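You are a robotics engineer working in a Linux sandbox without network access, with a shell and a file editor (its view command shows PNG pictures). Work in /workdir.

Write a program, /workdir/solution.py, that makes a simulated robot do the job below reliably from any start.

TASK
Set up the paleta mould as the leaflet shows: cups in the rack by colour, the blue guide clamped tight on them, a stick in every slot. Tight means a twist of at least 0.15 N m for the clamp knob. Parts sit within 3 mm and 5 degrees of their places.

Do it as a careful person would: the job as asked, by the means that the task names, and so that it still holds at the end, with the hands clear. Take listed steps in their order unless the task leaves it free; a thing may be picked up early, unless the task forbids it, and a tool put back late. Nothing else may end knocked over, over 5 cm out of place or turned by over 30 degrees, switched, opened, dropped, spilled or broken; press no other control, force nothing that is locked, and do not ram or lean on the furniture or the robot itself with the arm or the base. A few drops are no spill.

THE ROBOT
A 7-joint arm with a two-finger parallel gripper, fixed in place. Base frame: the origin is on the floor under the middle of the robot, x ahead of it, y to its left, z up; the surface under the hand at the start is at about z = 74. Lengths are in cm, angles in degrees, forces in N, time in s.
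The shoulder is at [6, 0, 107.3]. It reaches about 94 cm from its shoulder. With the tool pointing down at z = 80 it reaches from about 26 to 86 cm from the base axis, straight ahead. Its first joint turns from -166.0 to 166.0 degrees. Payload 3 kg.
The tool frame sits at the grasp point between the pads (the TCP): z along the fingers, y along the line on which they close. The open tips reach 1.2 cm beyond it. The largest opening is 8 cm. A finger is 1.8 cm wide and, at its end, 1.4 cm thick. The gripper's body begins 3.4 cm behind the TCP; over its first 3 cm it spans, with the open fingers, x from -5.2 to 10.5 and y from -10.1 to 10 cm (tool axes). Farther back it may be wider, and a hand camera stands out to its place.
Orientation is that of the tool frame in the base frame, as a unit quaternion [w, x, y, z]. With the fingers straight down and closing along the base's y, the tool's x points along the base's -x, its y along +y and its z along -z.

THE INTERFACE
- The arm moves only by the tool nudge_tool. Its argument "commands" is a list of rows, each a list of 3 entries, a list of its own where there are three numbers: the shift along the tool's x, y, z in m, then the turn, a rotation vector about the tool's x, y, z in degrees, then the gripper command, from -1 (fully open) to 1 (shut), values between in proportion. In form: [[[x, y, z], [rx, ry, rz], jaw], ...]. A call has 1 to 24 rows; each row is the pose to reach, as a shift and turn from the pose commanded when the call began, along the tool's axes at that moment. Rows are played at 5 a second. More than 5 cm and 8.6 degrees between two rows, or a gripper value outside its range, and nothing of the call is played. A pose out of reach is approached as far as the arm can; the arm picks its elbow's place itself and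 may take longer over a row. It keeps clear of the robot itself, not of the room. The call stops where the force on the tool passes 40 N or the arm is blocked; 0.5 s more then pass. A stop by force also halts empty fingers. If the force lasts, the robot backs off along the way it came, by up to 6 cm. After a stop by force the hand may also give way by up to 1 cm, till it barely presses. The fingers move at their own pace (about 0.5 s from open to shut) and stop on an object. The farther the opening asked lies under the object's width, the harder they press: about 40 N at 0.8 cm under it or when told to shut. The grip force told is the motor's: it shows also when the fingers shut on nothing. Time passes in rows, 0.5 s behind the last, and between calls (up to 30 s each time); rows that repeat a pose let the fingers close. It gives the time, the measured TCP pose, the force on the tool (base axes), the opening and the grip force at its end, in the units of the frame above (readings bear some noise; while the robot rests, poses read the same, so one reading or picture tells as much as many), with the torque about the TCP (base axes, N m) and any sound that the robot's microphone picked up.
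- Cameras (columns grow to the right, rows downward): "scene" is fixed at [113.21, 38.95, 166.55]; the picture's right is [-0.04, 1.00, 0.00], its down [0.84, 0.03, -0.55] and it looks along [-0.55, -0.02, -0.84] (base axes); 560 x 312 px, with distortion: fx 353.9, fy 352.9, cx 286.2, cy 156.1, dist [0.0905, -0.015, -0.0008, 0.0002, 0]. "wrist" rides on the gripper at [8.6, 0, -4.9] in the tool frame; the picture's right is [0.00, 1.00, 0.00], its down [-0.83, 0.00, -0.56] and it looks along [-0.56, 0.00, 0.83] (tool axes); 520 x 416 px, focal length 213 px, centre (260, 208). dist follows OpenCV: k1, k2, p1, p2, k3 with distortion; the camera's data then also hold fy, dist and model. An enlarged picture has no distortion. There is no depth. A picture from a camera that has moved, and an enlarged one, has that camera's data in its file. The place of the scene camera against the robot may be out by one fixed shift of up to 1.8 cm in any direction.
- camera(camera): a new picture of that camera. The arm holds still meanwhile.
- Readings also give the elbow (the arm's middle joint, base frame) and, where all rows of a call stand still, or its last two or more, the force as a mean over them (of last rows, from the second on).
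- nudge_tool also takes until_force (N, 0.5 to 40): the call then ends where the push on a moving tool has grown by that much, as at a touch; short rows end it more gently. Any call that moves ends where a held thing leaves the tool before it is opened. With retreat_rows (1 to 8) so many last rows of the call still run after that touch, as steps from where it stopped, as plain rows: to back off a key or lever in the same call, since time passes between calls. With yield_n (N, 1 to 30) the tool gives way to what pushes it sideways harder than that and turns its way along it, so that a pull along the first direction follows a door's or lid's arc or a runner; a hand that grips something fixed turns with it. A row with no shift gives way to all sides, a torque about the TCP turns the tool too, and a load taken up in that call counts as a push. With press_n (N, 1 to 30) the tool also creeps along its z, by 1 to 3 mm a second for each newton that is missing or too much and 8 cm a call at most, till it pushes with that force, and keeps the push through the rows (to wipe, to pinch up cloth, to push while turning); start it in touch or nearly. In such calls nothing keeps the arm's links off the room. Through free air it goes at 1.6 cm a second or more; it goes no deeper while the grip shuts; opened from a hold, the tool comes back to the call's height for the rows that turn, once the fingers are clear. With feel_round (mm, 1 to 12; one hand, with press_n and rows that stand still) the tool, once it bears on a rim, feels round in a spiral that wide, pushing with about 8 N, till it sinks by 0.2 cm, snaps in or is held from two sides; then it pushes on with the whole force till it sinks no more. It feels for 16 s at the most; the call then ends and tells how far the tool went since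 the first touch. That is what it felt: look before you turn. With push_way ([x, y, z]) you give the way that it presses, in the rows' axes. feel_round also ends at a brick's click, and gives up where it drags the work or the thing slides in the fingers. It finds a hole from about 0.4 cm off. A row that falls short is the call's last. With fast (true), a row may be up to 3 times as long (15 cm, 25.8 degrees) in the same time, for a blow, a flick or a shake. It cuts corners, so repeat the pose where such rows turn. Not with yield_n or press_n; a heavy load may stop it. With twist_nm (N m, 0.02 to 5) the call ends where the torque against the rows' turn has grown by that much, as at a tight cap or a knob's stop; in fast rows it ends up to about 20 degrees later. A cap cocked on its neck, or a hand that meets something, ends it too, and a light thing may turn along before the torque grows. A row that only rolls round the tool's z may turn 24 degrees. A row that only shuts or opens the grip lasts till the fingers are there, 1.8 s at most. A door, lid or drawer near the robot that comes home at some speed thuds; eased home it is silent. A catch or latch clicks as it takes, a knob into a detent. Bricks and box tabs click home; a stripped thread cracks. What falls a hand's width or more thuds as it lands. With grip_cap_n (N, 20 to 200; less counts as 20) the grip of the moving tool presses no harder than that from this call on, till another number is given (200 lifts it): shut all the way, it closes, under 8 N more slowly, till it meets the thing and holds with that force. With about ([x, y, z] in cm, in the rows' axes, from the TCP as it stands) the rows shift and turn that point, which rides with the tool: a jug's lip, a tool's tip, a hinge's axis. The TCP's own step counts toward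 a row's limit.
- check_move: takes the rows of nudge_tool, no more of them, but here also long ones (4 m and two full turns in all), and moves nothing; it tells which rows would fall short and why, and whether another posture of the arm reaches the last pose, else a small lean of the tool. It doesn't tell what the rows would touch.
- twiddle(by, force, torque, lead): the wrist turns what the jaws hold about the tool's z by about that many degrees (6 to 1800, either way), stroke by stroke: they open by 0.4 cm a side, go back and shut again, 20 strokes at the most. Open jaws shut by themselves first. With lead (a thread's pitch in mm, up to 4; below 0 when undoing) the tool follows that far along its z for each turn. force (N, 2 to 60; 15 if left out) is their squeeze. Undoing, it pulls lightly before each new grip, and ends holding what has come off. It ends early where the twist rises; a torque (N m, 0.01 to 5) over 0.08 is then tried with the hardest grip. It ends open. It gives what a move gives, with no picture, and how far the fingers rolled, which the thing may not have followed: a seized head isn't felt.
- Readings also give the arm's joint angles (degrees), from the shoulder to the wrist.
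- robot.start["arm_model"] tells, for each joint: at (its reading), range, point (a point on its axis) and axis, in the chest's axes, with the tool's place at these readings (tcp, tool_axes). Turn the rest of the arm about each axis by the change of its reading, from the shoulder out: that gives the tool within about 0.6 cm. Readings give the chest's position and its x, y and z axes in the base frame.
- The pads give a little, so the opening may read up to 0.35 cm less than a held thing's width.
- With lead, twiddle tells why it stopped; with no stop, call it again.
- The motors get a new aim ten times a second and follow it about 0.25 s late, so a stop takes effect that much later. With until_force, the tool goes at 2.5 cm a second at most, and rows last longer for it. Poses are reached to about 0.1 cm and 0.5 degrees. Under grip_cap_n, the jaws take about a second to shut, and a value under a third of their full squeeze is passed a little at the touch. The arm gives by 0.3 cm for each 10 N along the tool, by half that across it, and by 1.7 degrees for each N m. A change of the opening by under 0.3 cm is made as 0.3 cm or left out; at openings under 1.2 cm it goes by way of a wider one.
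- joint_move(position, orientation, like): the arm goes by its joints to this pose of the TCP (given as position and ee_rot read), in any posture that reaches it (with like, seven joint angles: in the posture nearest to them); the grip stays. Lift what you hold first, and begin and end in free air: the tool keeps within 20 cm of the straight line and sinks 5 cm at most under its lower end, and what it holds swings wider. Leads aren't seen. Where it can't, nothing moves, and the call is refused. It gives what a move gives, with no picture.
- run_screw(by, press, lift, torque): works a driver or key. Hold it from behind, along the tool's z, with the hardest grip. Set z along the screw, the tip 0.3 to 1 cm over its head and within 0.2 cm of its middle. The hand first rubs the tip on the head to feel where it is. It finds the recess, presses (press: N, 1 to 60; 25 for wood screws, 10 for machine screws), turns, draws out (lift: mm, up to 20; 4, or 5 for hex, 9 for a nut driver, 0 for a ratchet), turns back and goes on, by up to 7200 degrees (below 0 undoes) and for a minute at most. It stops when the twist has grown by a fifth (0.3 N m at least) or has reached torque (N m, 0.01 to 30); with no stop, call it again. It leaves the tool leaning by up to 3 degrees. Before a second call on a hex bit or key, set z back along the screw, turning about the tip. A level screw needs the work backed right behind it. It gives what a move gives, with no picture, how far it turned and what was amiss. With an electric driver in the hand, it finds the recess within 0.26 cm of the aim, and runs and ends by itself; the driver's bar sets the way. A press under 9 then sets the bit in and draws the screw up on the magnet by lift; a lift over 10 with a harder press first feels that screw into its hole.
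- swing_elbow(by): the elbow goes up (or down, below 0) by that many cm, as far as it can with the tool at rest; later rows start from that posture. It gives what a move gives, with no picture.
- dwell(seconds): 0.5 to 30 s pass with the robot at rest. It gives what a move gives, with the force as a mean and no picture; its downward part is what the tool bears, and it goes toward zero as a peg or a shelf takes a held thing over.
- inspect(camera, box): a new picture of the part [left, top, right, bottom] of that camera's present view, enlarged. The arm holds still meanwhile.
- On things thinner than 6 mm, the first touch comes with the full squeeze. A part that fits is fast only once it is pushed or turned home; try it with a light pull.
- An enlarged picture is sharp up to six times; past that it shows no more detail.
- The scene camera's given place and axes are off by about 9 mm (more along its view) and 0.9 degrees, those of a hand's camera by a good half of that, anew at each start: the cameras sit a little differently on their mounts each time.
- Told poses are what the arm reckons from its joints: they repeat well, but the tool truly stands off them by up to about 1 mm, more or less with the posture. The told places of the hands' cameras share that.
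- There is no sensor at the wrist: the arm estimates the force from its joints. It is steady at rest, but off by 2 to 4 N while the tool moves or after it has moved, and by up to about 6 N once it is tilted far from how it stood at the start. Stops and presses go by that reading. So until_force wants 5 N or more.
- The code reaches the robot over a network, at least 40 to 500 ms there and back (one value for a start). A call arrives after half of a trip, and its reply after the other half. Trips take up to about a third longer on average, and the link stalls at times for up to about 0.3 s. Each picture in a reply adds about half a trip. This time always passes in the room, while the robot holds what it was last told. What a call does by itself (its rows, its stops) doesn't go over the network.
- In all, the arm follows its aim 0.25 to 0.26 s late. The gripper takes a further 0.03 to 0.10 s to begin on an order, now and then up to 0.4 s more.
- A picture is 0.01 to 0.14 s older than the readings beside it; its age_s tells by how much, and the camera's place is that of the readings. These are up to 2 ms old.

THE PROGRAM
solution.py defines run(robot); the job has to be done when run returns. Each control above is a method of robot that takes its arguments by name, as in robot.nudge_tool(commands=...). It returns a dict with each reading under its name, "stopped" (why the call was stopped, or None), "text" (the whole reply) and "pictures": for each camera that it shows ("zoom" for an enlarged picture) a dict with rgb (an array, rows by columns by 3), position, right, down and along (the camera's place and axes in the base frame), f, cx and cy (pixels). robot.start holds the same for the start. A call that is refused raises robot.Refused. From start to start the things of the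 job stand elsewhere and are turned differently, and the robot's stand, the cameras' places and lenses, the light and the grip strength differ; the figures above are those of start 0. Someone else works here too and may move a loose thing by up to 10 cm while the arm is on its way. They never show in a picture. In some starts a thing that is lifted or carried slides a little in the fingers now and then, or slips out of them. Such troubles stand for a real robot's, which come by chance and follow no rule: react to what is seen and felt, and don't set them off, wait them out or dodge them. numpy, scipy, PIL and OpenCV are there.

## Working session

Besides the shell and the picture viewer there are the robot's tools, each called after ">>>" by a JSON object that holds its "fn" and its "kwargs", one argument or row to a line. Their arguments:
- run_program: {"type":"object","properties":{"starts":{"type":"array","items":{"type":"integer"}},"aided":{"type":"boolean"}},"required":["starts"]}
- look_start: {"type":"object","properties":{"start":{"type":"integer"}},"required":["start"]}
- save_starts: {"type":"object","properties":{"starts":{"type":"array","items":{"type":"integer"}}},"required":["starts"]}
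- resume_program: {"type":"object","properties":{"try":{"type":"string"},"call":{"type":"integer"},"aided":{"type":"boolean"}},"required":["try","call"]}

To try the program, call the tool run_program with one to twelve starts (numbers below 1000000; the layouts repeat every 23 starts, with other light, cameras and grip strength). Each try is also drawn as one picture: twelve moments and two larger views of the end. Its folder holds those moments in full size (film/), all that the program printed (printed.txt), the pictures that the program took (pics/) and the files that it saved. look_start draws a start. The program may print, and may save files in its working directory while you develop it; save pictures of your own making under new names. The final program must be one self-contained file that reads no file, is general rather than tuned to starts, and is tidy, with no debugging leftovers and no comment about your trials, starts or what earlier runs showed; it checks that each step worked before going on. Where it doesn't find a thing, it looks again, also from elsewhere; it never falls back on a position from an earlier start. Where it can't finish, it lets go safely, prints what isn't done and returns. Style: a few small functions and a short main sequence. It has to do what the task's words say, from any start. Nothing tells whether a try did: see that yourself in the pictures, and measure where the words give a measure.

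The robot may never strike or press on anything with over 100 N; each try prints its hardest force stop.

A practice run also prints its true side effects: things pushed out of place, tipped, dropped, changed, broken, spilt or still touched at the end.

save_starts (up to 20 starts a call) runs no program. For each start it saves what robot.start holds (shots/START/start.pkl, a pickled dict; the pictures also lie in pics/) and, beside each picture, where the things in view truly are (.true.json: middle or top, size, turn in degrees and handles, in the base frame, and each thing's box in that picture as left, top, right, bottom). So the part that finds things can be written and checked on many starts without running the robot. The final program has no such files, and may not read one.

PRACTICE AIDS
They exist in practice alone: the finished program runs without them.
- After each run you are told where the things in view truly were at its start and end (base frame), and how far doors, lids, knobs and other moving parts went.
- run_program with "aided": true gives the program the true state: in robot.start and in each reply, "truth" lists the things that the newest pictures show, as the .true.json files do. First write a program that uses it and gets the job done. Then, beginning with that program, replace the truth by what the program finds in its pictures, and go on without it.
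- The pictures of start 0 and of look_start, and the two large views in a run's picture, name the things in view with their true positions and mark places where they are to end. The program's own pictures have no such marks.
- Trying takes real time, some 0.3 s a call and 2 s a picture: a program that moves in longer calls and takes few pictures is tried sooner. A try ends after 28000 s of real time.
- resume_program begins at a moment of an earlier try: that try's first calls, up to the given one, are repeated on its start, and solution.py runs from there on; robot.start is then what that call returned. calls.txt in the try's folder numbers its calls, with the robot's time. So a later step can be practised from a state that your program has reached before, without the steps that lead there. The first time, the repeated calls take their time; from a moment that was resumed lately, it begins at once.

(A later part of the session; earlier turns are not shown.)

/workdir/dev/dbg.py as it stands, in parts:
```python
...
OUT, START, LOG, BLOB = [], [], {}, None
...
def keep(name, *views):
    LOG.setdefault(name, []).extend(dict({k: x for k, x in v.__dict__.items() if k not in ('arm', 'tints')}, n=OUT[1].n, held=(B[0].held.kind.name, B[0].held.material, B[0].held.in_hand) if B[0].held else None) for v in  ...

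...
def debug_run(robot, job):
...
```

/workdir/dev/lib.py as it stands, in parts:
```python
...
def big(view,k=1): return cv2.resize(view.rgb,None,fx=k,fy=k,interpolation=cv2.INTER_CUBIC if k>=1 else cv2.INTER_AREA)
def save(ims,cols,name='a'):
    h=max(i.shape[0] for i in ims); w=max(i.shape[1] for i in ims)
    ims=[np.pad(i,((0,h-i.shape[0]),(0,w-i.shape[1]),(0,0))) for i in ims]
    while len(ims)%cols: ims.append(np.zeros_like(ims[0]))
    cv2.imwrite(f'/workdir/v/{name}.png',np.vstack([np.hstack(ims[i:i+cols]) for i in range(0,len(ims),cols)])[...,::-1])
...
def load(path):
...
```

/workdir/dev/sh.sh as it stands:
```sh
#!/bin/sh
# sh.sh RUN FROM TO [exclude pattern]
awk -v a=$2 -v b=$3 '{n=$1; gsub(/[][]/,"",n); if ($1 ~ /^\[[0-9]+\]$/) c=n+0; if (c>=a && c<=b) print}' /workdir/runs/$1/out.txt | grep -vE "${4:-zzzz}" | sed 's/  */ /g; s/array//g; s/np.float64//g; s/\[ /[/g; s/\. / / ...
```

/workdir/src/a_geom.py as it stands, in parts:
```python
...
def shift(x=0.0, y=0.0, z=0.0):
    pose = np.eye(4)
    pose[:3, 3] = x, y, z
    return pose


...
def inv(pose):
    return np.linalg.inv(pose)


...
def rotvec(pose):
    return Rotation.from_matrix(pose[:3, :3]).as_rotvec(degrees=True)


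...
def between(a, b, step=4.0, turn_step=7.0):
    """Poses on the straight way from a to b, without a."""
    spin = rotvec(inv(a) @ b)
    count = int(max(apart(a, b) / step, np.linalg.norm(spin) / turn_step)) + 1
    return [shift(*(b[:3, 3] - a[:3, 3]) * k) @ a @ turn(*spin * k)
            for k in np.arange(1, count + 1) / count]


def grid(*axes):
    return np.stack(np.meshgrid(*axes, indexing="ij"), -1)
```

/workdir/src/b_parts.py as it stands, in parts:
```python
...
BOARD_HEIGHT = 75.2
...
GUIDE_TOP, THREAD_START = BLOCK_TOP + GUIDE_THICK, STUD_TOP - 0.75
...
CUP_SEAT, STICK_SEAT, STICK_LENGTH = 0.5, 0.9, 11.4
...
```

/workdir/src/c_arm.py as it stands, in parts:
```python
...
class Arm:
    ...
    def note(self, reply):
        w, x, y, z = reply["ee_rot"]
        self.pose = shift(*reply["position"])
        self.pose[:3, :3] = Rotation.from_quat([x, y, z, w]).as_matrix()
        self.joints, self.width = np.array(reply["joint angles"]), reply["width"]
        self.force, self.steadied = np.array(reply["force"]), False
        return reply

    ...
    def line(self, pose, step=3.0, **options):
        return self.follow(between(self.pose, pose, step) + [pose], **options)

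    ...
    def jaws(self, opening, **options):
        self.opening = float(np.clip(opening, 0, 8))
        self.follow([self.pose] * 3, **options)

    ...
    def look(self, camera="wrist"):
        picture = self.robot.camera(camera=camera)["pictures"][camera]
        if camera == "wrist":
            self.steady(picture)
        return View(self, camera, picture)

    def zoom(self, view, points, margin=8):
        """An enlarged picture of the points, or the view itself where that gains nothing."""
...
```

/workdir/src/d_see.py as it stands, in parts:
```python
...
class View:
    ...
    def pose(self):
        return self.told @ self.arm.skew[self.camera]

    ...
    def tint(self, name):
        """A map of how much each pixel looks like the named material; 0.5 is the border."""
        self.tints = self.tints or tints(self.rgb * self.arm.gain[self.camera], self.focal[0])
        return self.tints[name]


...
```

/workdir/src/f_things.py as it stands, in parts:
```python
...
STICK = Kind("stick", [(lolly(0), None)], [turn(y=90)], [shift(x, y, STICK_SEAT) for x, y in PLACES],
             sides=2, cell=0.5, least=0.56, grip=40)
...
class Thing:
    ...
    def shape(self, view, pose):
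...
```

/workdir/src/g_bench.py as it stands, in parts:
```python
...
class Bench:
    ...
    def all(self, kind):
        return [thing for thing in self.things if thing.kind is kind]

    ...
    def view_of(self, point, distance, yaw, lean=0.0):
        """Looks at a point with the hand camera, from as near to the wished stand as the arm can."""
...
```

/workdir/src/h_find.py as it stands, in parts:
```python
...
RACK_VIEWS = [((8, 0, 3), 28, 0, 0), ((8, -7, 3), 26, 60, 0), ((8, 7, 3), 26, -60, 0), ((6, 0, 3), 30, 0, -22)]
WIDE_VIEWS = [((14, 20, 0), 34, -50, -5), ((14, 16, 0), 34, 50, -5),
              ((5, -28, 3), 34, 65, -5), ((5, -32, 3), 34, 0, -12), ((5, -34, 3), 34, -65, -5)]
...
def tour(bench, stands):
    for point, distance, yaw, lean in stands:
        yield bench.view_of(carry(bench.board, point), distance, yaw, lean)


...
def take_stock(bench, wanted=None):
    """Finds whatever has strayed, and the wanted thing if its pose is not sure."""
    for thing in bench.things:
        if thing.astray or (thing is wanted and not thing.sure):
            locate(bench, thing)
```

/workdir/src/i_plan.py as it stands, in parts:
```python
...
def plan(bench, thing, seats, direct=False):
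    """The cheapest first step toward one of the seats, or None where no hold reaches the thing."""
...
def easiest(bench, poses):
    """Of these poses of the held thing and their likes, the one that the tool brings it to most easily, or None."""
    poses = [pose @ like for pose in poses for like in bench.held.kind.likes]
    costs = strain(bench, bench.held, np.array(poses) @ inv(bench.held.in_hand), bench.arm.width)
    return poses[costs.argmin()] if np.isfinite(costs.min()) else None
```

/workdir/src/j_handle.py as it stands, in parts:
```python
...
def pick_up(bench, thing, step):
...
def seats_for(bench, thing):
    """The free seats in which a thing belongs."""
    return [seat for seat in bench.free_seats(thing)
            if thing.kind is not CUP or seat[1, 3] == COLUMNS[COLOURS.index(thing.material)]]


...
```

```bash
cd /workdir && ls runs/034_start8 runs/034_start8/film | head -50; W=170 dev/sh.sh 034_start8 870 1010 | cut -c1-190 | head -70; cat dev/o45.py dev/lib.py
```

```text
runs/034_start8:
calls.txt
cups.cp
film
film.png
gather.cp
guide.cp
knobs.cp
log.pkl
out.txt
pics
printed.txt
solution.py
survey.cp

runs/034_start8/film:
00_0s.png
01_90s.png
02_305s.png
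03_634s.png
04_1247s.png
05_1726s.png
06_2199s.png
07_2664s.png
08_2986s.png
09_3205s.png
10_3533s.png
11_3738s.png
[872] sight stick 0.9 [0.02 0 ] 0.68 [-0.03 -0.06 -0.01 -0.29 0.25 -0.07] tip [0.11 -0.07 0.87]
[876] lower False [-0.02 -0.06 -0.08 -0.27 0.22 0.06] [-1.9 0.9 4.8]
[880] seated stick True 0.92 [-0.04 -0.04 -0.03 -0.06 0.11 0.45]
[880] plan stick 0.05 [5.39 27.75 -0.07 0.21 -1.84 1.12] hold [0 0 11.1 -127.28 127.28 0 ] 0.2 stop [2.6 -9.3 0.9 0 0 -0 ]
[883] links [68.7 45 1.2 77.1 -2 56 -64.8] 12.53
[885] lower False [0.03 -0.08 -0.05 -0.12 -0.14 0.13] [-1.5 1.5 1.1]
[886] grip 0.11 [0.03 -0.07 -0.06 -0.12 -0.14 0.13] [68.1 48.4 1.8 76.8 -2.1 53.2 -65 ]
[891] sight 0.76 [0.06 0.01 -0.05]
[893] sight stick 0.91 [0.01 -0 ] 0.74 [-0.01 -0.15 -0.01 -0.76 0.06 -0.08] tip [0.06 -0.22 1.95]
[896] sight stick 0.91 [0 0.] 0.75 [0 -0.04 -0.01 -0.15 0.02 -0.06] tip [-0.02 -0.13 0.81]
[899] lower False [-0 0 0.07 0.03 -0.01 -0.03] [0.5 -0.8 1.1]
[903] seated stick True 0.93 [-0 -0.02 -0.04 -0 0.43 0.51]
[903] plan stick 0.92 [-0.67 31.9 -0.03 0.31 -1.8 0.21] hold [0 0 11.1 119.84 -119.84 14.71] 0.2 stop [2.6 -3.1 0.9 0 0 -0 ]
[905] links [79.7 43 -3.1 79.5 -11.4 63.8 -51.5] 11.64
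[907] lower False [0.03 -0.03 0.01 0.18 0.55 -0.02] [-0.3 0.9 0.3]
[908] grip 0.11 [0.03 -0.03 0.01 0.18 0.55 -0.02] [79.6 46.4 -3.1 79.3 -12.3 61.1 -50.4]
[911] ! nudge_tool t=1660.8 stopped in row 4: the held thing left the tool; the commanded pose is now the measured one {'heard': 'thud'} [37.03, 61.84, 101.8] [70.5, 30.6
[911] TROUBLE a move was stopped: stopped in row 4: the held thing left the tool; the commanded pose is now the measured one [2.86 18.64 26.6 120.77 -120.4 16.39] 0.0
[928] pocket 0.16 [0.21 0.05 0.01 -0.12 -3.53 -0.14]
[928] pocket 0.08 [0.03 0.06 0 0.21 -0.12 0.01]
[928] pocket 0.15 [0.19 -0.07 0 -1.47 -2.72 0 ]
[928] pocket 0.08 [0.13 0.01 0 -0.34 -2.38 -0.02]
[928] pocket 0.15 [0.18 0.07 0 0.43 -2.54 0.12]
[928] pocket 0.59 [0.09 0.03 -0.07 0.08 -1.87 -0.48]
[928] pocket 0.6 [0.07 0.04 -0.03 0.09 -1.48 -0.33]
[928] pocket 0.57 [0.08 0.04 -0.02 0.41 -1.64 -0.32]
[941] seek stick 7 0.38 [-4.2 21.79 2.92 -0.33 90.42 0.33]
[941] seek stick 20 0.56 [8.98 10.02 1.19 -0.33 90.5 0.33]
[963] seek stick 62 0.59 [6.55 38.07 3.06 69.94 70.29 -68.5 ]
[976] seek stick 7 0.48 [6.55 38.32 2.81 69.02 69.63 -68.84]
[976] seek stick 20 0.53 [6.56 38.35 2.79 69 69.6 -68.86]
[1007] seek stick 62 0.59 [-2.06 38.35 2.9 69.15 69.67 -68.85]
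import cv2,sys,pickle,numpy as np
run,key=sys.argv[1:3]; L=pickle.load(open(f'/workdir/runs/{run}/log.pkl','rb'))
ns=[int(x) for x in sys.argv[4:]]; w=int(sys.argv[3]); V=[v for v in L[key] if not ns or v['n'] in ns]
def tile(v):
    im=np.ascontiguousarray(np.clip(v['rgb'],0,255).astype(np.uint8)[...,::-1]); h=w*4//5; s=min(w/im.shape[1],h/im.shape[0]); im=cv2.resize(im,None,fx=s,fy=s,interpolation=cv2.INTER_AREA)
    o=np.zeros((h,w,3),np.uint8); o[:im.shape[0],:im.shape[1]]=im[:h,:w]; cv2.putText(o,str(v['n']),(3,12),0,0.4,(0,255,255),1); return o
T=[tile(v) for v in V]; c=1200//w; T+=[T[0]*0]*(-len(T)%c)
cv2.imwrite('/workdir/v/a.png',np.vstack([np.hstack(T[i:i+c]) for i in range(0,len(T),c)]))
import glob, pickle, json, sys, numpy as np, cv2
np.set_printoptions(suppress=True,linewidth=170,precision=2)
for f in sorted(glob.glob('/workdir/src/[a-y]_*.py')): exec(compile(open(f).read(),f,'exec'))
sys.path.insert(0,'/workdir/dev')
import shots
class Still:
    def __init__(s,n): s.start=shots.start(n)
def true_rack(n):
    o,U,V=shots.board(n); return level(o+[0,0,75.2],heading(V))
def draw(im,view,pose,edges,c=(255,0,255),k=1):
    for e in (view.project(carry(pose,edges))+.5)*k-.5:
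        if np.abs(e).max()<5000: cv2.line(im,tuple((e[0]*16).astype(int)),tuple((e[1]*16).astype(int)),c,1,cv2.LINE_AA,4)
def big(view,k=1): return cv2.resize(view.rgb,None,fx=k,fy=k,interpolation=cv2.INTER_CUBIC if k>=1 else cv2.INTER_AREA)
def save(ims,cols,name='a'):
    h=max(i.shape[0] for i in ims); w=max(i.shape[1] for i in ims)
    ims=[np.pad(i,((0,h-i.shape[0]),(0,w-i.shape[1]),(0,0))) for i in ims]
    while len(ims)%cols: ims.append(np.zeros_like(ims[0]))
    cv2.imwrite(f'/workdir/v/{name}.png',np.vstack([np.hstack(ims[i:i+cols]) for i in range(0,len(ims),cols)])[...,::-1])
def pz(P): return np.r_[P[:3,3],rotvec(P)].round(2)
def note(*a): print(*a)
def load(path):
    L=pickle.load(open(path,'rb'))
    class A: pass
    arm=A(); arm.skew=L['skew']; arm.gain=L['gain']; arm.mounts=L['mounts']
    def mk(d):
        v=View.__new__(View); v.__dict__.update(d); v.arm=arm; v.tints={}; return v
    for k,x in list(L.items()):
        if isinstance(x,list) and x and isinstance(x[0],dict) and 'rgb' in x[0]: L[k]=[mk(d) for d in x]
    L['arm']=arm
    return L
def pics(run,arm,pat='*_wrist'):
    """Views from a try's pics folder (tool pose from the mount)."""
    out=[]
    mount=np.mean(arm.mounts,0); mount[:3,:3]=Rotation.from_matrix(mount[:3,:3]).as_matrix()
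    for f in sorted(glob.glob(f'/workdir/runs/{run}/pics/{pat}.json')):
        p=json.load(open(f)); p=p.get('camera',p) if isinstance(p.get('camera'),dict) else p
        p['rgb']=cv2.imread(f[:-4]+'png')[...,::-1].copy()
        arm.pose=camera_pose(p)@inv(mount); arm.width=getattr(arm,'width',2.5)
        v=View(arm,'scene' if 'scene' in f else 'wrist',p); v.name=f.split('/')[-1][:-5]; out.append(v)
    return out
def keep(*a): pass
```

```bash
cd /workdir && python3 dev/o45.py 034_start8 around 400 941 976 && python3 -c "
import pickle
L=pickle.load(open('runs/034_start8/log.pkl','rb')); print([v['n'] for v in L['around']])"; ls runs/034_start8/pics | wc -l
```

```text
[46, 46, 46, 81, 81, 81, 96, 96, 96, 149, 149, 149, 200, 200, 200, 234, 234, 234, 509, 509, 509, 521, 521, 521, 645, 645, 645, 709, 709, 709, 941, 941, 941, 976, 976, 976, 1026, 1026, 1026, 1114, 1114, 1114, 1126, 1126, 1126, 1210, 1210, 1210, 1222, 1222, 1222, 1234, 1234, 1234, 1358, 1358, 1358, 1370, 1370, 1370, 1418, 1418, 1418, 1432, 1432, 1432, 1517, 1517, 1517, 1529, 1529, 1529, 1541, 1541, 1541, 1593, 1593, 1593, 1643, 1643, 1643, 1693, 1693, 1693, 1705, 1705, 1705, 1751, 1751, 1751, 1800, 1800, 1800, 1848, 1848, 1848, 1861, 1861, 1861, 1947, 1947, 1947, 1959, 1959, 1959, 1971, 1971, 1971, 2058, 2058, 2058, 2070, 2070, 2070, 2082, 2082, 2082, 2167, 2167, 2167, 2180, 2180, 2180, 2231, 2231, 2231, 2281, 2281, 2281]
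1666
```

View /workdir/v/a.png

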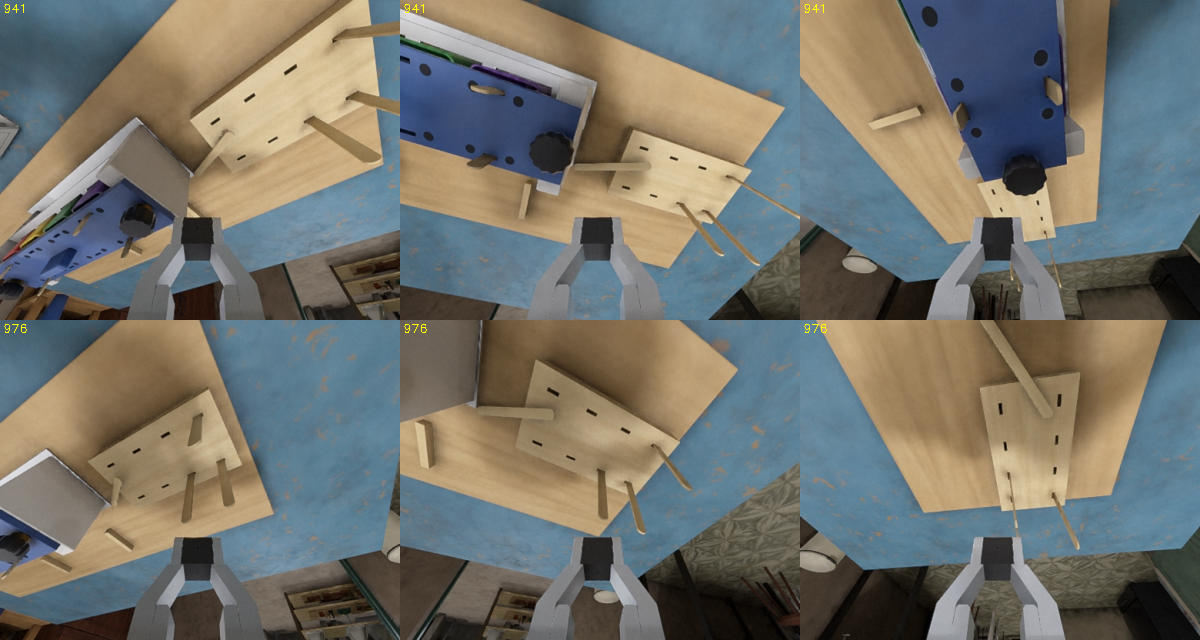

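```bash
cd /workdir && cat dev/mk; cat dev/t8.py; python3 -c "
import pickle
L=pickle.load(open('runs/034_start8/log.pkl','rb'))
for n,T in L['truths']:
    if n in range(965,977):
        for t in T:
            if 'stick' in str(t.get('name','')): print(n,{k:v for k,v in t.items() if k!='box'})
        break
"; for r in 028_start14 029_start9 029_start18 034_start0 034_start21 034_start8; do echo $r $(grep -c 'left the tool; the commanded pose is now the measured one {' runs/$r/out.txt) $(grep CHECKPOINT runs/$r/out.txt | tr '\n' ' ') ; grep -o '^\[[0-9]*\] *! nudge_tool t=[0-9.]* stopped in row [0-9]*: the held' runs/$r/out.txt; done
```

```text
#!/bin/sh
# usage: mk job [checkpoint file]
cd /workdir && cat src/[a-y]_*.py dev/dbg.py dev/$1.py > solution.py
if [ -n "$2" ]; then echo "BLOB = '$(base64 -w0 $2)'" >> solution.py; python3 -c "import pickle;print('call',pickle.load(open('$2','rb'))['n'])"; fi
python3 -c "import solution"

def job(bench):
    arm = bench.arm; lk = arm.linkage
    def jm(pose, like):
        x, y, z, w = Rotation.from_matrix(pose[:3, :3]).as_quat()
        try:
            r = arm.note(arm.robot.joint_move(position=pose[:3, 3].tolist(), orientation=[w, x, y, z], like=like.tolist()))
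            note('jm', r['t'], like, '->', arm.joints, pz(inv(pose) @ arm.pose), r['stopped'])
        except arm.robot.Refused as e:
            note('refused', like, str(e)[:300])
    def at(r, z, lean, b=80): return downward(lk.shoulder * (1, 1, 0) + (r * np.cos(np.radians(b)), r * np.sin(np.radians(b)), z), b + 180, -lean)
    arm.rise(8)
    P = at(80, 96, 40)
    for sw in (0, 40, 0, -80, -60):
        j, ok = lk.solve([P], sw); note(ok)
        jm(P, j[0])
    for r, z in ((82, 93), (84, 90), (86, 88), (88, 88), (90, 88), (91, 88), (91.5, 88), (92, 88), (92.5, 88), (80, 96)):
        Q = at(r, z, 40); arm.line(Q, 1.0); j, ok = lk.solve([Q], arm.joints[2])
        note(r, z, arm.joints, pz(inv(Q) @ arm.pose)[:3], ok, j[0])
    Q = at(88, 88, 40); arm.line(Q); jm(Q, lk.solve([Q], -70)[0][0]); jm(shift(z=-1) @ Q, lk.solve([shift(z=-1) @ Q], -70)[0][0])

def run(robot):
    debug_run(robot, job)
967 {'name': 'paleta stick', 'centre': [43.3, 55.0, 81.8], 'size': [1.0, 0.2, 11.4], 'yaw': 135.0, 'tilt': 0, 'foot_top_z': [76.1, 87.5]}
967 {'name': 'paleta stick', 'centre': [39.6, 51.4, 81.8], 'size': [1.0, 0.2, 11.4], 'yaw': 135.0, 'tilt': 1, 'foot_top_z': [76.1, 87.5]}
967 {'name': 'paleta stick', 'centre': [56.4, 41.8, 81.8], 'size': [1.0, 0.2, 11.4], 'yaw': 135.0, 'tilt': 0, 'foot_top_z': [76.1, 87.5]}
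967 {'name': 'paleta stick', 'centre': [52.6, 38.2, 81.8], 'size': [1.0, 0.2, 11.4], 'yaw': 135.0, 'tilt': 0, 'foot_top_z': [76.1, 87.5]}
967 {'name': 'paleta stick', 'centre': [29.3, 73.0, 80.9], 'size': [1.0, 0.2, 11.4], 'yaw': 135.0, 'tilt': 2, 'foot_top_z': [75.2, 86.6]}
967 {'name': 'paleta stick', 'centre': [36.3, 63.4, 77.7], 'size': [1.0, 0.2, 11.4], 'yaw': 70.0, 'tilt': 115, 'foot_top_z': [75.1, 80.3]}
967 {'name': 'paleta stick', 'centre': [26.3, 76.0, 80.9], 'size': [1.0, 0.2, 11.4], 'yaw': 135.0, 'tilt': 2, 'foot_top_z': [75.2, 86.6]}
967 {'name': 'paleta stick', 'centre': [22.1, 71.7, 80.9], 'size': [1.0, 0.2, 11.4], 'yaw': 135.0, 'tilt': 2, 'foot_top_z': [75.2, 86.6]}
967 {'name': 'stick guide', 'centre': [48.0, 46.6, 86.1], 'size': [30.6, 6.8, 3.0], 'yaw': 135.0, 'tilt': 0, 'foot_top_z': [84.6, 87.6]}
028_start14 0 [30] CHECKPOINT survey [675] CHECKPOINT cups [700] CHECKPOINT guide [836] CHECKPOINT knobs [1046] CHECKPOINT sticks
029_start9 4 [28] CHECKPOINT survey [524] CHECKPOINT cups [553] CHECKPOINT guide [737] CHECKPOINT knobs [953] CHECKPOINT sticks
[143]   ! nudge_tool t=267.1 stopped in row 7: the held
[370]   ! nudge_tool t=655.7 stopped in row 5: the held
[402]   ! nudge_tool t=708.1 stopped in row 4: the held
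[478]   ! nudge_tool t=839.0 stopped in row 5: the held
029_start18 0 [31] CHECKPOINT survey [306] CHECKPOINT cups [329] CHECKPOINT guide [480] CHECKPOINT knobs [712] CHECKPOINT sticks
034_start0 0 [34] CHECKPOINT survey [222] CHECKPOINT gather [505] CHECKPOINT cups [533] CHECKPOINT guide [674] CHECKPOINT knobs [896] CHECKPOINT sticks
034_start21 0 [33] CHECKPOINT survey [111] CHECKPOINT gather [328] CHECKPOINT cups [356] CHECKPOINT guide [510] CHECKPOINT knobs [737] CHECKPOINT sticks
034_start8 2 [35] CHECKPOINT survey [234] CHECKPOINT gather [607] CHECKPOINT cups [631] CHECKPOINT guide [785] CHECKPOINT knobs
[495]   ! nudge_tool t=776.6 stopped in row 3: the held
[911]   ! nudge_tool t=1660.8 stopped in row 4: the held
```

```bash
cd /workdir && cat > dev/t10.py <<'EOF'

def job(bench):
    arm = bench.arm
    rng = np.random.default_rng(int(abs(bench.rack[0, 3]) * 1000))
    LOG['cases'] = []
    take_stock(bench, bench.all(STICK)[0])
    for k, stick in enumerate(bench.all(STICK)):
        step = plan(bench, stick, seats_for(bench, stick))
        pick_up(bench, stick, step)
        seat = STICK.seats[rng.integers(8)]
        goal = shift(z=GUIDE_TOP - STICK_SEAT + 4) @ easiest(bench, [bench.rack @ seat]) @ inv(stick.in_hand)
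        start = shift(z=goal[2, 3] - arm.pose[2, 3]) @ arm.pose
        f = [0.0, 0.15, 0.3, 0.45, 0.0, 0.6, 0.9, 0.2][k]
        way = between(start, goal, 4.0)
        n = int(round(f * len(way)))
        if n == 0:
            arm.line(shift(z=rng.uniform(1.5, 8)) @ arm.pose)
            arm.jaws(1.5)
        else:
            arm.line(start)
            steps = [inv(arm.pose) @ p for p in way[:n + 2]]
            rows = [[(s[:3, 3] / 100).tolist(), rotvec(s).tolist(), 1 if i < n - 1 else 0.6] for i, s in enumerate(steps)]
            arm.note(arm.robot.nudge_tool(commands=rows)); arm.opening = 1.6
        bench.held = None
        spot = np.array([*(way[n - 1] if n else start)[:2, 3], BOARD_HEIGHT + 3])
        stick.pose = None
        arm.robot.dwell(seconds=2)
        arm.jaws(1.5)
        views = [bench.view_of(spot, 28, yaw, -5) for yaw in (-140, -70, 0, 70, 140)]
        keep('local', *views)
        truth = {tuple(t['centre']): t for n_, T in OUT[1].truths[-5:] for t in T if t['name'] == 'paleta stick'}
        known = [c['truth']['centre'] for c in LOG['cases'] if c['truth']] + [s.middle for s in bench.all(STICK) if s.pose is not None]
        new = [t for t in truth.values() if all(np.linalg.norm(np.array(t['centre']) - c) > 1.2 for c in known)]
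        note('drop', k, f, spot, new)
        case = dict(spot=spot, truth=new[0] if new else None, all=list(truth.values()), standing=[s.pose for s in bench.all(STICK) if s.pose is not None])
        LOG['cases'].append(case)
        middle = np.array(new[0]['centre']) if new else spot
        for yaw, lean in ((-55, 0), (0, -25), (55, 0), (140, 0)):
            v = bench.view_of(middle, 22, yaw, lean)
            keep('around', v); keep('located', arm.zoom(v, middle + grid([-6, 6], [-6, 6], [-2, 2]).reshape(-1, 3), 4))
        if k in (2, 7):
            keep('tour', *tour(bench, RACK_VIEWS[1:3] + WIDE_VIEWS), arm.look('scene'))

def run(robot):
    debug_run(robot, job)
EOF
dev/mk t10 runs/034_start21/knobs.cp
```

```text
call 510
```

>>> {"fn": "resume_program", "kwargs": {
  "try": "034_start21",
  "call": 510,
  "aided": true
}}

```text
start 21: the program ran to its end; ended at 1384 s after 190 calls; force stops 0; side effects: pm stick2 is still touched; picture: runs/035_start21/film.png
truly, at the start (base frame, cm): red paleta cup middle [62.7, 25.0, 79.6], turned -150.0 degrees; paleta stick middle [31.7, 63.5, 80.9], turned 135.0 degrees; red paleta cup middle [84.5, 26.6, 79.6], turned -156.0 degrees; paleta stick middle [27.5, 59.3, 80.9], turned 135.0 degrees; yellow paleta cup middle [54.8, 22.8, 79.6], turned 91.0 degrees; paleta stick middle [28.8, 66.5, 80.9], turned 135.0 degrees; yellow paleta cup middle [68.7, 37.8, 79.6], turned -101.0 degrees; paleta stick middle [24.5, 62.3, 80.9], turned 135.0 degrees; green paleta cup middle [73.8, 31.2, 79.6], turned 137.0 degrees; paleta stick middle [25.8, 69.5, 80.9], turned 135.0 degrees; green paleta cup middle [66.5, 11.4, 79.6], turned 22.0 degrees; paleta stick middle [21.5, 65.2, 80.9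], turned 135.0 degrees; purple paleta cup middle [60.8, 31.8, 79.6], turned 135.0 degrees; paleta stick middle [22.8, 72.4, 80.9], turned 135.0 degrees; purple paleta cup middle [74.5, 23.2, 79.6], turned 49.0 degrees; paleta stick middle [18.6, 68.2, 80.9], turned 135.0 degrees
truly, at the end (base frame, cm): paleta stick middle [32.1, 55.8, 75.3], turned -27.0 degrees; red paleta cup middle [52.9, 38.3, 80.1], turned -45.0 degrees; paleta stick middle [27.4, 59.2, 80.9], turned 135.0 degrees; paleta stick middle [28.7, 66.4, 84.5], turned 136.0 degrees; yellow paleta cup middle [48.5, 42.6, 80.1], turned -45.0 degrees; paleta stick middle [28.5, 51.8, 75.3], turned -30.0 degrees; paleta stick middle [25.8, 69.4, 80.9], turned 135.0 degrees; green paleta cup middle [44.2, 47.1, 80.1], turned 135.0 degrees; paleta stick middle [21.5, 65.2, 80.9], turned 135.0 degrees; purple paleta cup middle [39.7, 51.4, 80.1], turned 135.0 degrees; paleta stick middle [22.8, 72.4, 80.9], turned 135.0 degrees; paleta stick middle [18.6, 68.2, 80.9], turned 135.0 degrees; stick guide middle [44.5, 42.9, 86.1], turned 135.0 degrees; clamp knob middle [54.5, 32.9, 86.4], turned 38.0 degrees; clamp knob middle [34.5, 53.0, 86.4], turned -37.0 degrees; paleta work board middle [48.4, 47.0, 76.1], turned 135.0 degrees
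EXC ValueError('matmul: Input operand 1 does not have enough dimensions (has 0, gufunc core with signature (n?,k),(k,m?)->(n?,m?) requires 1)')
```

```bash
cd /workdir && grep -v pocket runs/035_start21/out.txt | cut -c1-260 | tail -32
```

```text
[527] links [ 65.8  25.    4.7 111.2  -3.9  42.4 -63. ] 12.5
[529] lower False [ 0.05 -0.04 -0.01 -0.21 -0.03 -0.14] [ 0.4  1.3 -0.7]
[530] grip 0.16 [ 0.05 -0.04 -0.02 -0.11 -0.07 -0.14] [ 67.5  29.    2.8 111.2  -3.2  38.3 -63.3]
[551] drop 0 0.0 [27.3  59.09 78.2 ] [{'name': 'paleta stick', 'centre': [27.4, 59.2, 80.9], 'size': [1.0, 0.2, 11.4], 'yaw': 135.0, 'tilt': 3, 'foot_top_z': [75.2, 86.6]}]
[571] links [ 65.8  33.5   2.7  96.8  -3.1  48.2 -65.8] 12.54
[573] lower False [-0.06 -0.02 -0.03 -0.04 -0.1   0.12] [ 1.8  0.2 -0.6]
[574] grip 0.16 [-0.06 -0.03 -0.04 -0.04 -0.1   0.12] [ 65.6  37.    2.9  97.2  -3.4  44.1 -65.3]
[577]   ! nudge_tool t=1192.6 None {'heard': 'thud'} [37.74, 55.11, 100.4] [56.7, 18.1, 3.7, 104.6, -1.4, 56.3, -74.5] 1.56
[595] drop 1 0.15 [33.59 60.61 78.2 ] [{'name': 'paleta stick', 'centre': [32.1, 55.8, 75.3], 'size': [1.0, 0.2, 11.4], 'yaw': -27.0, 'tilt': 90, 'foot_top_z': [75.2, 75.4]}]
[615] links [ 71.1  27.9   2.8 106.2  -3.3  44.6 -59.9] 12.52
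[617] lower False [-0.05  0.   -0.05  0.25 -0.14  0.39] [0.3 0.  0. ]
[618] grip 0.16 [-0.04 -0.01 -0.06  0.25 -0.14  0.39] [ 70.9  31.6   3.  106.8  -3.6  39.9 -59.1]
[621]   ! nudge_tool t=1263.7 None {'heard': 'thud'} [36.39, 52.37, 100.46] [57.9, 13.1, 2.0, 111.9, -0.2, 54.0, -75.2] 1.64
[639] drop 2 0.3 [30.32 57.17 78.2 ] [{'name': 'paleta stick', 'centre': [28.5, 51.8, 75.3], 'size': [1.0, 0.2, 11.4], 'yaw': -30.0, 'tilt': 90, 'foot_top_z': [75.2, 75.4]}]
[696] links [ 70.6  36.4   0.8  92.1  -1.3  49.7 -63.4] 12.49
[698] lower False [-0.03 -0.02  0.01 -0.17  0.17 -0.09] [ 0.8 -0.1 -1. ]
[699] grip 0.16 [-0.02 -0.02  0.01  0.12 -0.32 -0.09] [ 70.3  39.8   1.1  92.5  -1.9  45.9 -62.9]
[700] Traceback (most recent call last):
  File "solution.py", line 1918, in debug_run
    job(bench)
    ~~~^^^^^^^
  File "solution.py", line 1959, in job
    goal = shift(z=GUIDE_TOP - STICK_SEAT + 4) @ easiest(bench, [bench.rack @ seat]) @ inv(stick.in_hand)
           ~~~~~~~~~~~~~~~~~~~~~~~~~~~~~~~~~~~~^~~~~~~~~~~~~~~~~~~~~~~~~~~~~~~~~~~~~
ValueError: matmul: Input operand 1 does not have enough dimensions (has 0, gufunc core with signature (n?,k),(k,m?)->(n?,m?) requires 1)
```

```bash
cd /workdir && python3 - <<'EOF'
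import sys; sys.path.insert(0,'dev'); from ed import *
s=open('dev/t10.py').read()
s=s.replace("""        step = plan(bench, stick, seats_for(bench, stick))
""","""        step = plan(bench, stick, [STICK.seats[i] for i in rng.permutation(8)[:3]], True) or plan(bench, stick, STICK.seats, True)
""").replace("        seat = STICK.seats[rng.integers(8)]\n","        seat = step.seat\n").replace("[0.0, 0.15, 0.3, 0.45, 0.0, 0.6, 0.9, 0.2][k]","[0.7, 0.1, 0.5, 0.0, 0.25, 0.0, 0.9, 0.05][k]")
s=s.replace("""            arm.line(shift(z=rng.uniform(1.5, 8)) @ arm.pose)
""","""            arm.line(shift(*rng.uniform(-1, 1, 2), rng.uniform(3.5, 8)) @ arm.pose)
""")
open('dev/t10.py','w').write(s)
EOF
dev/mk t10 runs/034_start21/knobs.cp
```

```text
call 510
```

>>> {"fn": "resume_program", "kwargs": {
  "try": "034_start21",
  "call": 510,
  "aided": true
}}

```text
start 21: the program ran to its end; ended at 1775 s after 442 calls; force stops 0; side effects: none; picture: runs/036_start21/film.png
truly, at the start (base frame, cm): red paleta cup middle [62.7, 25.0, 79.6], turned -150.0 degrees; paleta stick middle [31.7, 63.5, 80.9], turned 135.0 degrees; red paleta cup middle [84.5, 26.6, 79.6], turned -156.0 degrees; paleta stick middle [27.5, 59.3, 80.9], turned 135.0 degrees; yellow paleta cup middle [54.8, 22.8, 79.6], turned 91.0 degrees; paleta stick middle [28.8, 66.5, 80.9], turned 135.0 degrees; yellow paleta cup middle [68.7, 37.8, 79.6], turned -101.0 degrees; paleta stick middle [24.5, 62.3, 80.9], turned 135.0 degrees; green paleta cup middle [73.8, 31.2, 79.6], turned 137.0 degrees; paleta stick middle [25.8, 69.5, 80.9], turned 135.0 degrees; green paleta cup middle [66.5, 11.4, 79.6], turned 22.0 degrees; paleta stick middle [21.5, 65.2, 80.9], turned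 135.0 degrees; purple paleta cup middle [60.8, 31.8, 79.6], turned 135.0 degrees; paleta stick middle [22.8, 72.4, 80.9], turned 135.0 degrees; purple paleta cup middle [74.5, 23.2, 79.6], turned 49.0 degrees; paleta stick middle [18.6, 68.2, 80.9], turned 135.0 degrees
truly, at the end (base frame, cm): paleta stick middle [27.9, 59.0, 78.3], turned 135.0 degrees; red paleta cup middle [52.9, 38.3, 80.1], turned -45.0 degrees; paleta stick middle [35.9, 60.3, 75.3], turned 126.0 degrees; paleta stick middle [23.6, 61.7, 78.3], turned 135.0 degrees; yellow paleta cup middle [48.5, 42.6, 80.1], turned -45.0 degrees; paleta stick middle [38.4, 45.5, 85.9], turned 168.0 degrees; paleta stick middle [22.0, 66.0, 78.3], turned 135.0 degrees; green paleta cup middle [44.2, 47.1, 80.1], turned 135.0 degrees; purple paleta cup middle [39.7, 51.4, 80.1], turned 135.0 degrees; paleta stick middle [23.0, 72.7, 80.9], turned 135.0 degrees; paleta stick middle [51.1, 39.3, 85.9], turned 177.0 degrees; stick guide middle [44.5, 42.9, 86.1], turned 135.0 degrees; clamp knob middle [54.5, 32.9, 86.4], turned 38.0 degrees; clamp knob middle [34.5, 53.0, 86.4], turned -37.0 degrees; leaflet middle [51.4, 3.3, 87.3], turned 134.0 degrees; paleta rack middle [44.5, 42.9, 81.0], turned 135.0 degrees
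```

```bash
cd /workdir && grep -E "drop|Error" runs/036_start21/out.txt | sed "s/'name': 'paleta stick', //; s/'size': \[1.0, 0.2, 11.4\], //" | cut -c1-200; dev/mk t10 runs/029_start18/knobs.cp
```

```text
[550] drop 0 0.7 [36.59 53.23 78.2 ] [{'centre': [35.9, 60.3, 75.3], 'yaw': 126.0, 'tilt': 90, 'foot_top_z': [75.2, 75.4]}]
[595] drop 1 0.1 [31.44 63.33 78.2 ] [{'centre': [27.9, 59.0, 78.3], 'yaw': 135.0, 'tilt': 90, 'foot_top_z': [78.2, 78.4]}]
[653] drop 2 0.5 [36.71 48.25 78.2 ] [{'centre': [38.4, 45.5, 85.9], 'yaw': 167.0, 'tilt': 90, 'foot_top_z': [85.4, 86.4]}]
[732] drop 3 0.0 [28.5  66.23 78.2 ] [{'centre': [23.6, 61.7, 78.3], 'yaw': 135.0, 'tilt': 90, 'foot_top_z': [78.2, 78.4]}]
[778] drop 4 0.25 [29.9  57.57 78.2 ] [{'centre': [29.1, 52.2, 75.6], 'yaw': 174.0, 'tilt': 90, 'foot_top_z': [75.2, 75.9]}]
[822] drop 5 0.0 [25.63 69.26 78.2 ] [{'centre': [22.0, 66.0, 78.3], 'yaw': 135.0, 'tilt': 90, 'foot_top_z': [78.2, 78.4]}]
[869] drop 6 0.9 [49.92 40.54 78.2 ] [{'centre': [51.1, 39.3, 85.9], 'yaw': 177.0, 'tilt': 90, 'foot_top_z': [85.4, 86.4]}]
[912] drop 7 0.05 [24.82 69.05 78.2 ] [{'centre': [23.0, 72.7, 80.9], 'yaw': 135.0, 'tilt': 2, 'foot_top_z': [75.2, 86.6]}]
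call 480
```

>>> {"fn": "resume_program", "kwargs": {
  "try": "029_start18",
  "call": 480,
  "aided": true
}}

```text
start 18: the program ran to its end; ended at 2106 s after 448 calls; force stops 0; side effects: none; picture: runs/037_start18/film.png
truly, at the start (base frame, cm): red paleta cup middle [73.5, 19.1, 79.6], turned 135.0 degrees; paleta stick middle [38.8, 56.5, 80.9], turned 135.0 degrees; red paleta cup middle [87.0, 15.3, 79.6], turned 176.0 degrees; paleta stick middle [34.6, 52.2, 80.9], turned 135.0 degrees; yellow paleta cup middle [61.9, 16.3, 79.6], turned -29.0 degrees; paleta stick middle [35.8, 59.4, 80.9], turned 135.0 degrees; yellow paleta cup middle [79.0, 32.7, 79.6], turned 161.0 degrees; paleta stick middle [31.6, 55.2, 80.9], turned 135.0 degrees; green paleta cup middle [81.9, 25.3, 79.6], turned 158.0 degrees; paleta stick middle [32.9, 62.4, 80.9], turned 135.0 degrees; green paleta cup middle [74.1, 2.2, 79.6], turned 41.0 degrees; paleta stick middle [28.6, 58.2, 80.9], turned 135.0 degrees; purple paleta cup middle [67.9, 24.7, 79.6], turned 135.0 degrees; paleta stick middle [29.9, 65.4, 80.9], turned 135.0 degrees; purple paleta cup middle [85.5, 4.4, 75.1], turned 40.0 degrees; paleta stick middle [25.6, 61.1, 80.9], turned 135.0 degrees
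truly, at the end (base frame, cm): red paleta cup middle [59.7, 31.5, 80.1], turned 136.0 degrees; paleta stick middle [32.5, 48.1, 75.4], turned 84.0 degrees; paleta stick middle [30.7, 55.3, 78.3], turned 134.0 degrees; yellow paleta cup middle [55.2, 35.7, 80.1], turned -44.0 degrees; paleta stick middle [47.1, 41.3, 87.1], turned 132.0 degrees; paleta stick middle [27.3, 57.3, 78.3], turned 136.0 degrees; green paleta cup middle [50.8, 40.1, 80.1], turned 136.0 degrees; purple paleta cup middle [46.3, 44.4, 80.1], turned 136.0 degrees; paleta stick middle [25.9, 60.2, 78.3], turned 133.0 degrees; paleta stick middle [32.3, 46.5, 75.4], turned -102.0 degrees; stick guide middle [51.2, 36.0, 86.1], turned 136.0 degrees; clamp knob middle [41.0, 45.8, 86.4], turned 107.0 degrees; clamp knob middle [61.4, 26.2, 86.4], turned -136.0 degrees; paleta rack middle [51.2, 36.0, 81.0], turned 136.0 degrees; leaflet middle [52.6, 0.9, 87.3], turned 133.0 degrees; paleta work board middle [55.5, 39.9, 76.1], turned 135.0 degrees
```

```bash
cd /workdir && grep -E "drop|Error" runs/037_start18/out.txt | sed "s/'name': 'paleta stick', //; s/'size': \[1.0, 0.2, 11.4\], //" | cut -c1-160; python3 - <<'EOF'
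exec(open('/workdir/dev/lib.py').read())
ims=[]
for run in ('036_start21','037_start18'):
    L=load(f'/workdir/runs/{run}/log.pkl')
    for k in range(8):
        v=L['located'][4*k+1]; s=min(300/v.rgb.shape[1],240/v.rgb.shape[0]); ims.append(big(v,s))
save(ims,4)
EOF
```

```text
[520] drop 0 0.7 [47.03 37.65 78.2 ] [{'centre': [49.5, 35.3, 85.5], 'yaw': 38.0, 'tilt': 90, 'foot_top_z': [85.4, 85.6]}]
[574] drop 1 0.1 [38.74 56.43 78.2 ] [{'centre': [35.1, 51.2, 78.3], 'yaw': 135.0, 'tilt': 90, 'foot_top_z': [78.2, 78.4]}]
[618] drop 2 0.5 [45.66 43.3  78.2 ] [{'centre': [47.1, 41.3, 87.1], 'yaw': 132.0, 'tilt': 77, 'foot_top_z': [85.3, 88.8]}]
[697] drop 3 0.0 [35.75 59.34 78.2 ] [{'centre': [30.7, 55.3, 78.3], 'yaw': 134.0, 'tilt': 90, 'foot_top_z': [78.2, 78.4]}]
[754] drop 4 0.25 [36.04 49.86 78.2 ] [{'centre': [34.2, 42.3, 75.3], 'yaw': 150.0, 'tilt': 90, 'foot_top_z': [75.2, 75.4]}]
[807] drop 5 0.0 [32.72 62.22 78.2 ] [{'centre': [27.3, 57.3, 78.3], 'yaw': 136.0, 'tilt': 90, 'foot_top_z': [78.2, 78.4]}]
[846] drop 6 0.9 [40.36 43.63 78.2 ] [{'centre': [32.5, 48.1, 75.4], 'yaw': 84.0, 'tilt': 90, 'foot_top_z': [75.2, 75.6]}, {'name': 'paleta stick', 'centre': [3
[887] drop 7 0.05 [31.98 62.15 78.2 ] [{'centre': [25.9, 60.2, 78.3], 'yaw': 133.0, 'tilt': 90, 'foot_top_z': [78.2, 78.4]}, {'name': 'paleta stick', 'centre': 
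```

View /workdir/v/a.png

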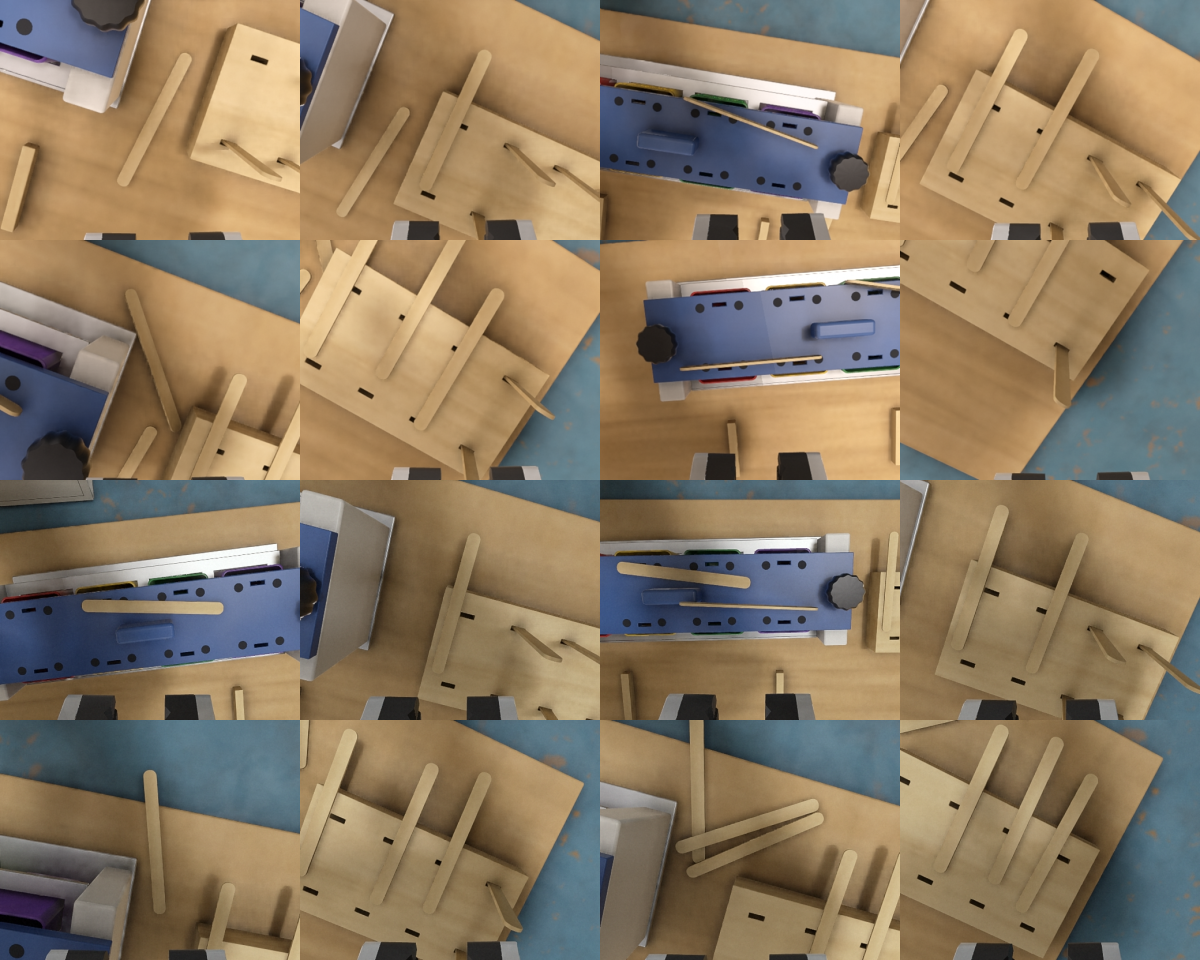

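```bash
cd /workdir && cat > dev/st.py <<'EOF'
def strips(view, zoom):
    """For each of 16 directions, a map of how much each pixel looks like the middle of a wooden strip."""
    pale, wood = (cv2.resize(image, None, fx=zoom, fy=zoom, interpolation=cv2.INTER_AREA)
                  for image in (np.log(view.tint("any")[..., 1] + 0.1), view.tint("wood") * (1 - view.tint("cup"))))
    offsets, maps = grid(*[np.arange(-14.0, 15)] * 2)[..., ::-1], []
    for way in np.arange(16) * np.pi / 16:
        run, across = offsets @ (np.cos(way), np.sin(way)), offsets @ (-np.sin(way), np.cos(way))
        best = 0
        for half in (1.2, 2.5, 4.0):
            kernels = [(half - side * across) * np.exp(-(half - side * across) ** 2 / 1.3 - run ** 2 / 50) for side in (-1, 1)]
            left, right = (cv2.filter2D(pale, -1, np.float32(2 * kernel / np.abs(kernel).sum())) for kernel in kernels)
            best = np.maximum(best, np.maximum(np.minimum(left, right), 0.5 * np.minimum(-left, -right)))
        maps.append(best / (best + 0.02) * wood)
    return np.float32(maps)
EOF
python3 - <<'EOF'
exec(open('/workdir/dev/lib.py').read()); exec(open('/workdir/dev/st.py').read())
import time
ims=[]
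for run,k,i in (('036_start21',5,2),('036_start21',5,4),('037_start18',7,1)):
    L=load(f'/workdir/runs/{run}/log.pkl'); v=L['local'][5*k+i]
    t=time.time(); m=strips(v,1.0); print(time.time()-t)
    ims+= [v.rgb[:300,60:460], np.uint8(np.repeat(m.max(0)[:300,60:460,None]*255,3,2)), np.uint8(np.repeat(v.tint('stick')[:300,60:460,None]*255,3,2))]
save(ims,3)
EOF
```

```text
0.9183549880981445
0.9230356216430664
0.92392897605896
```

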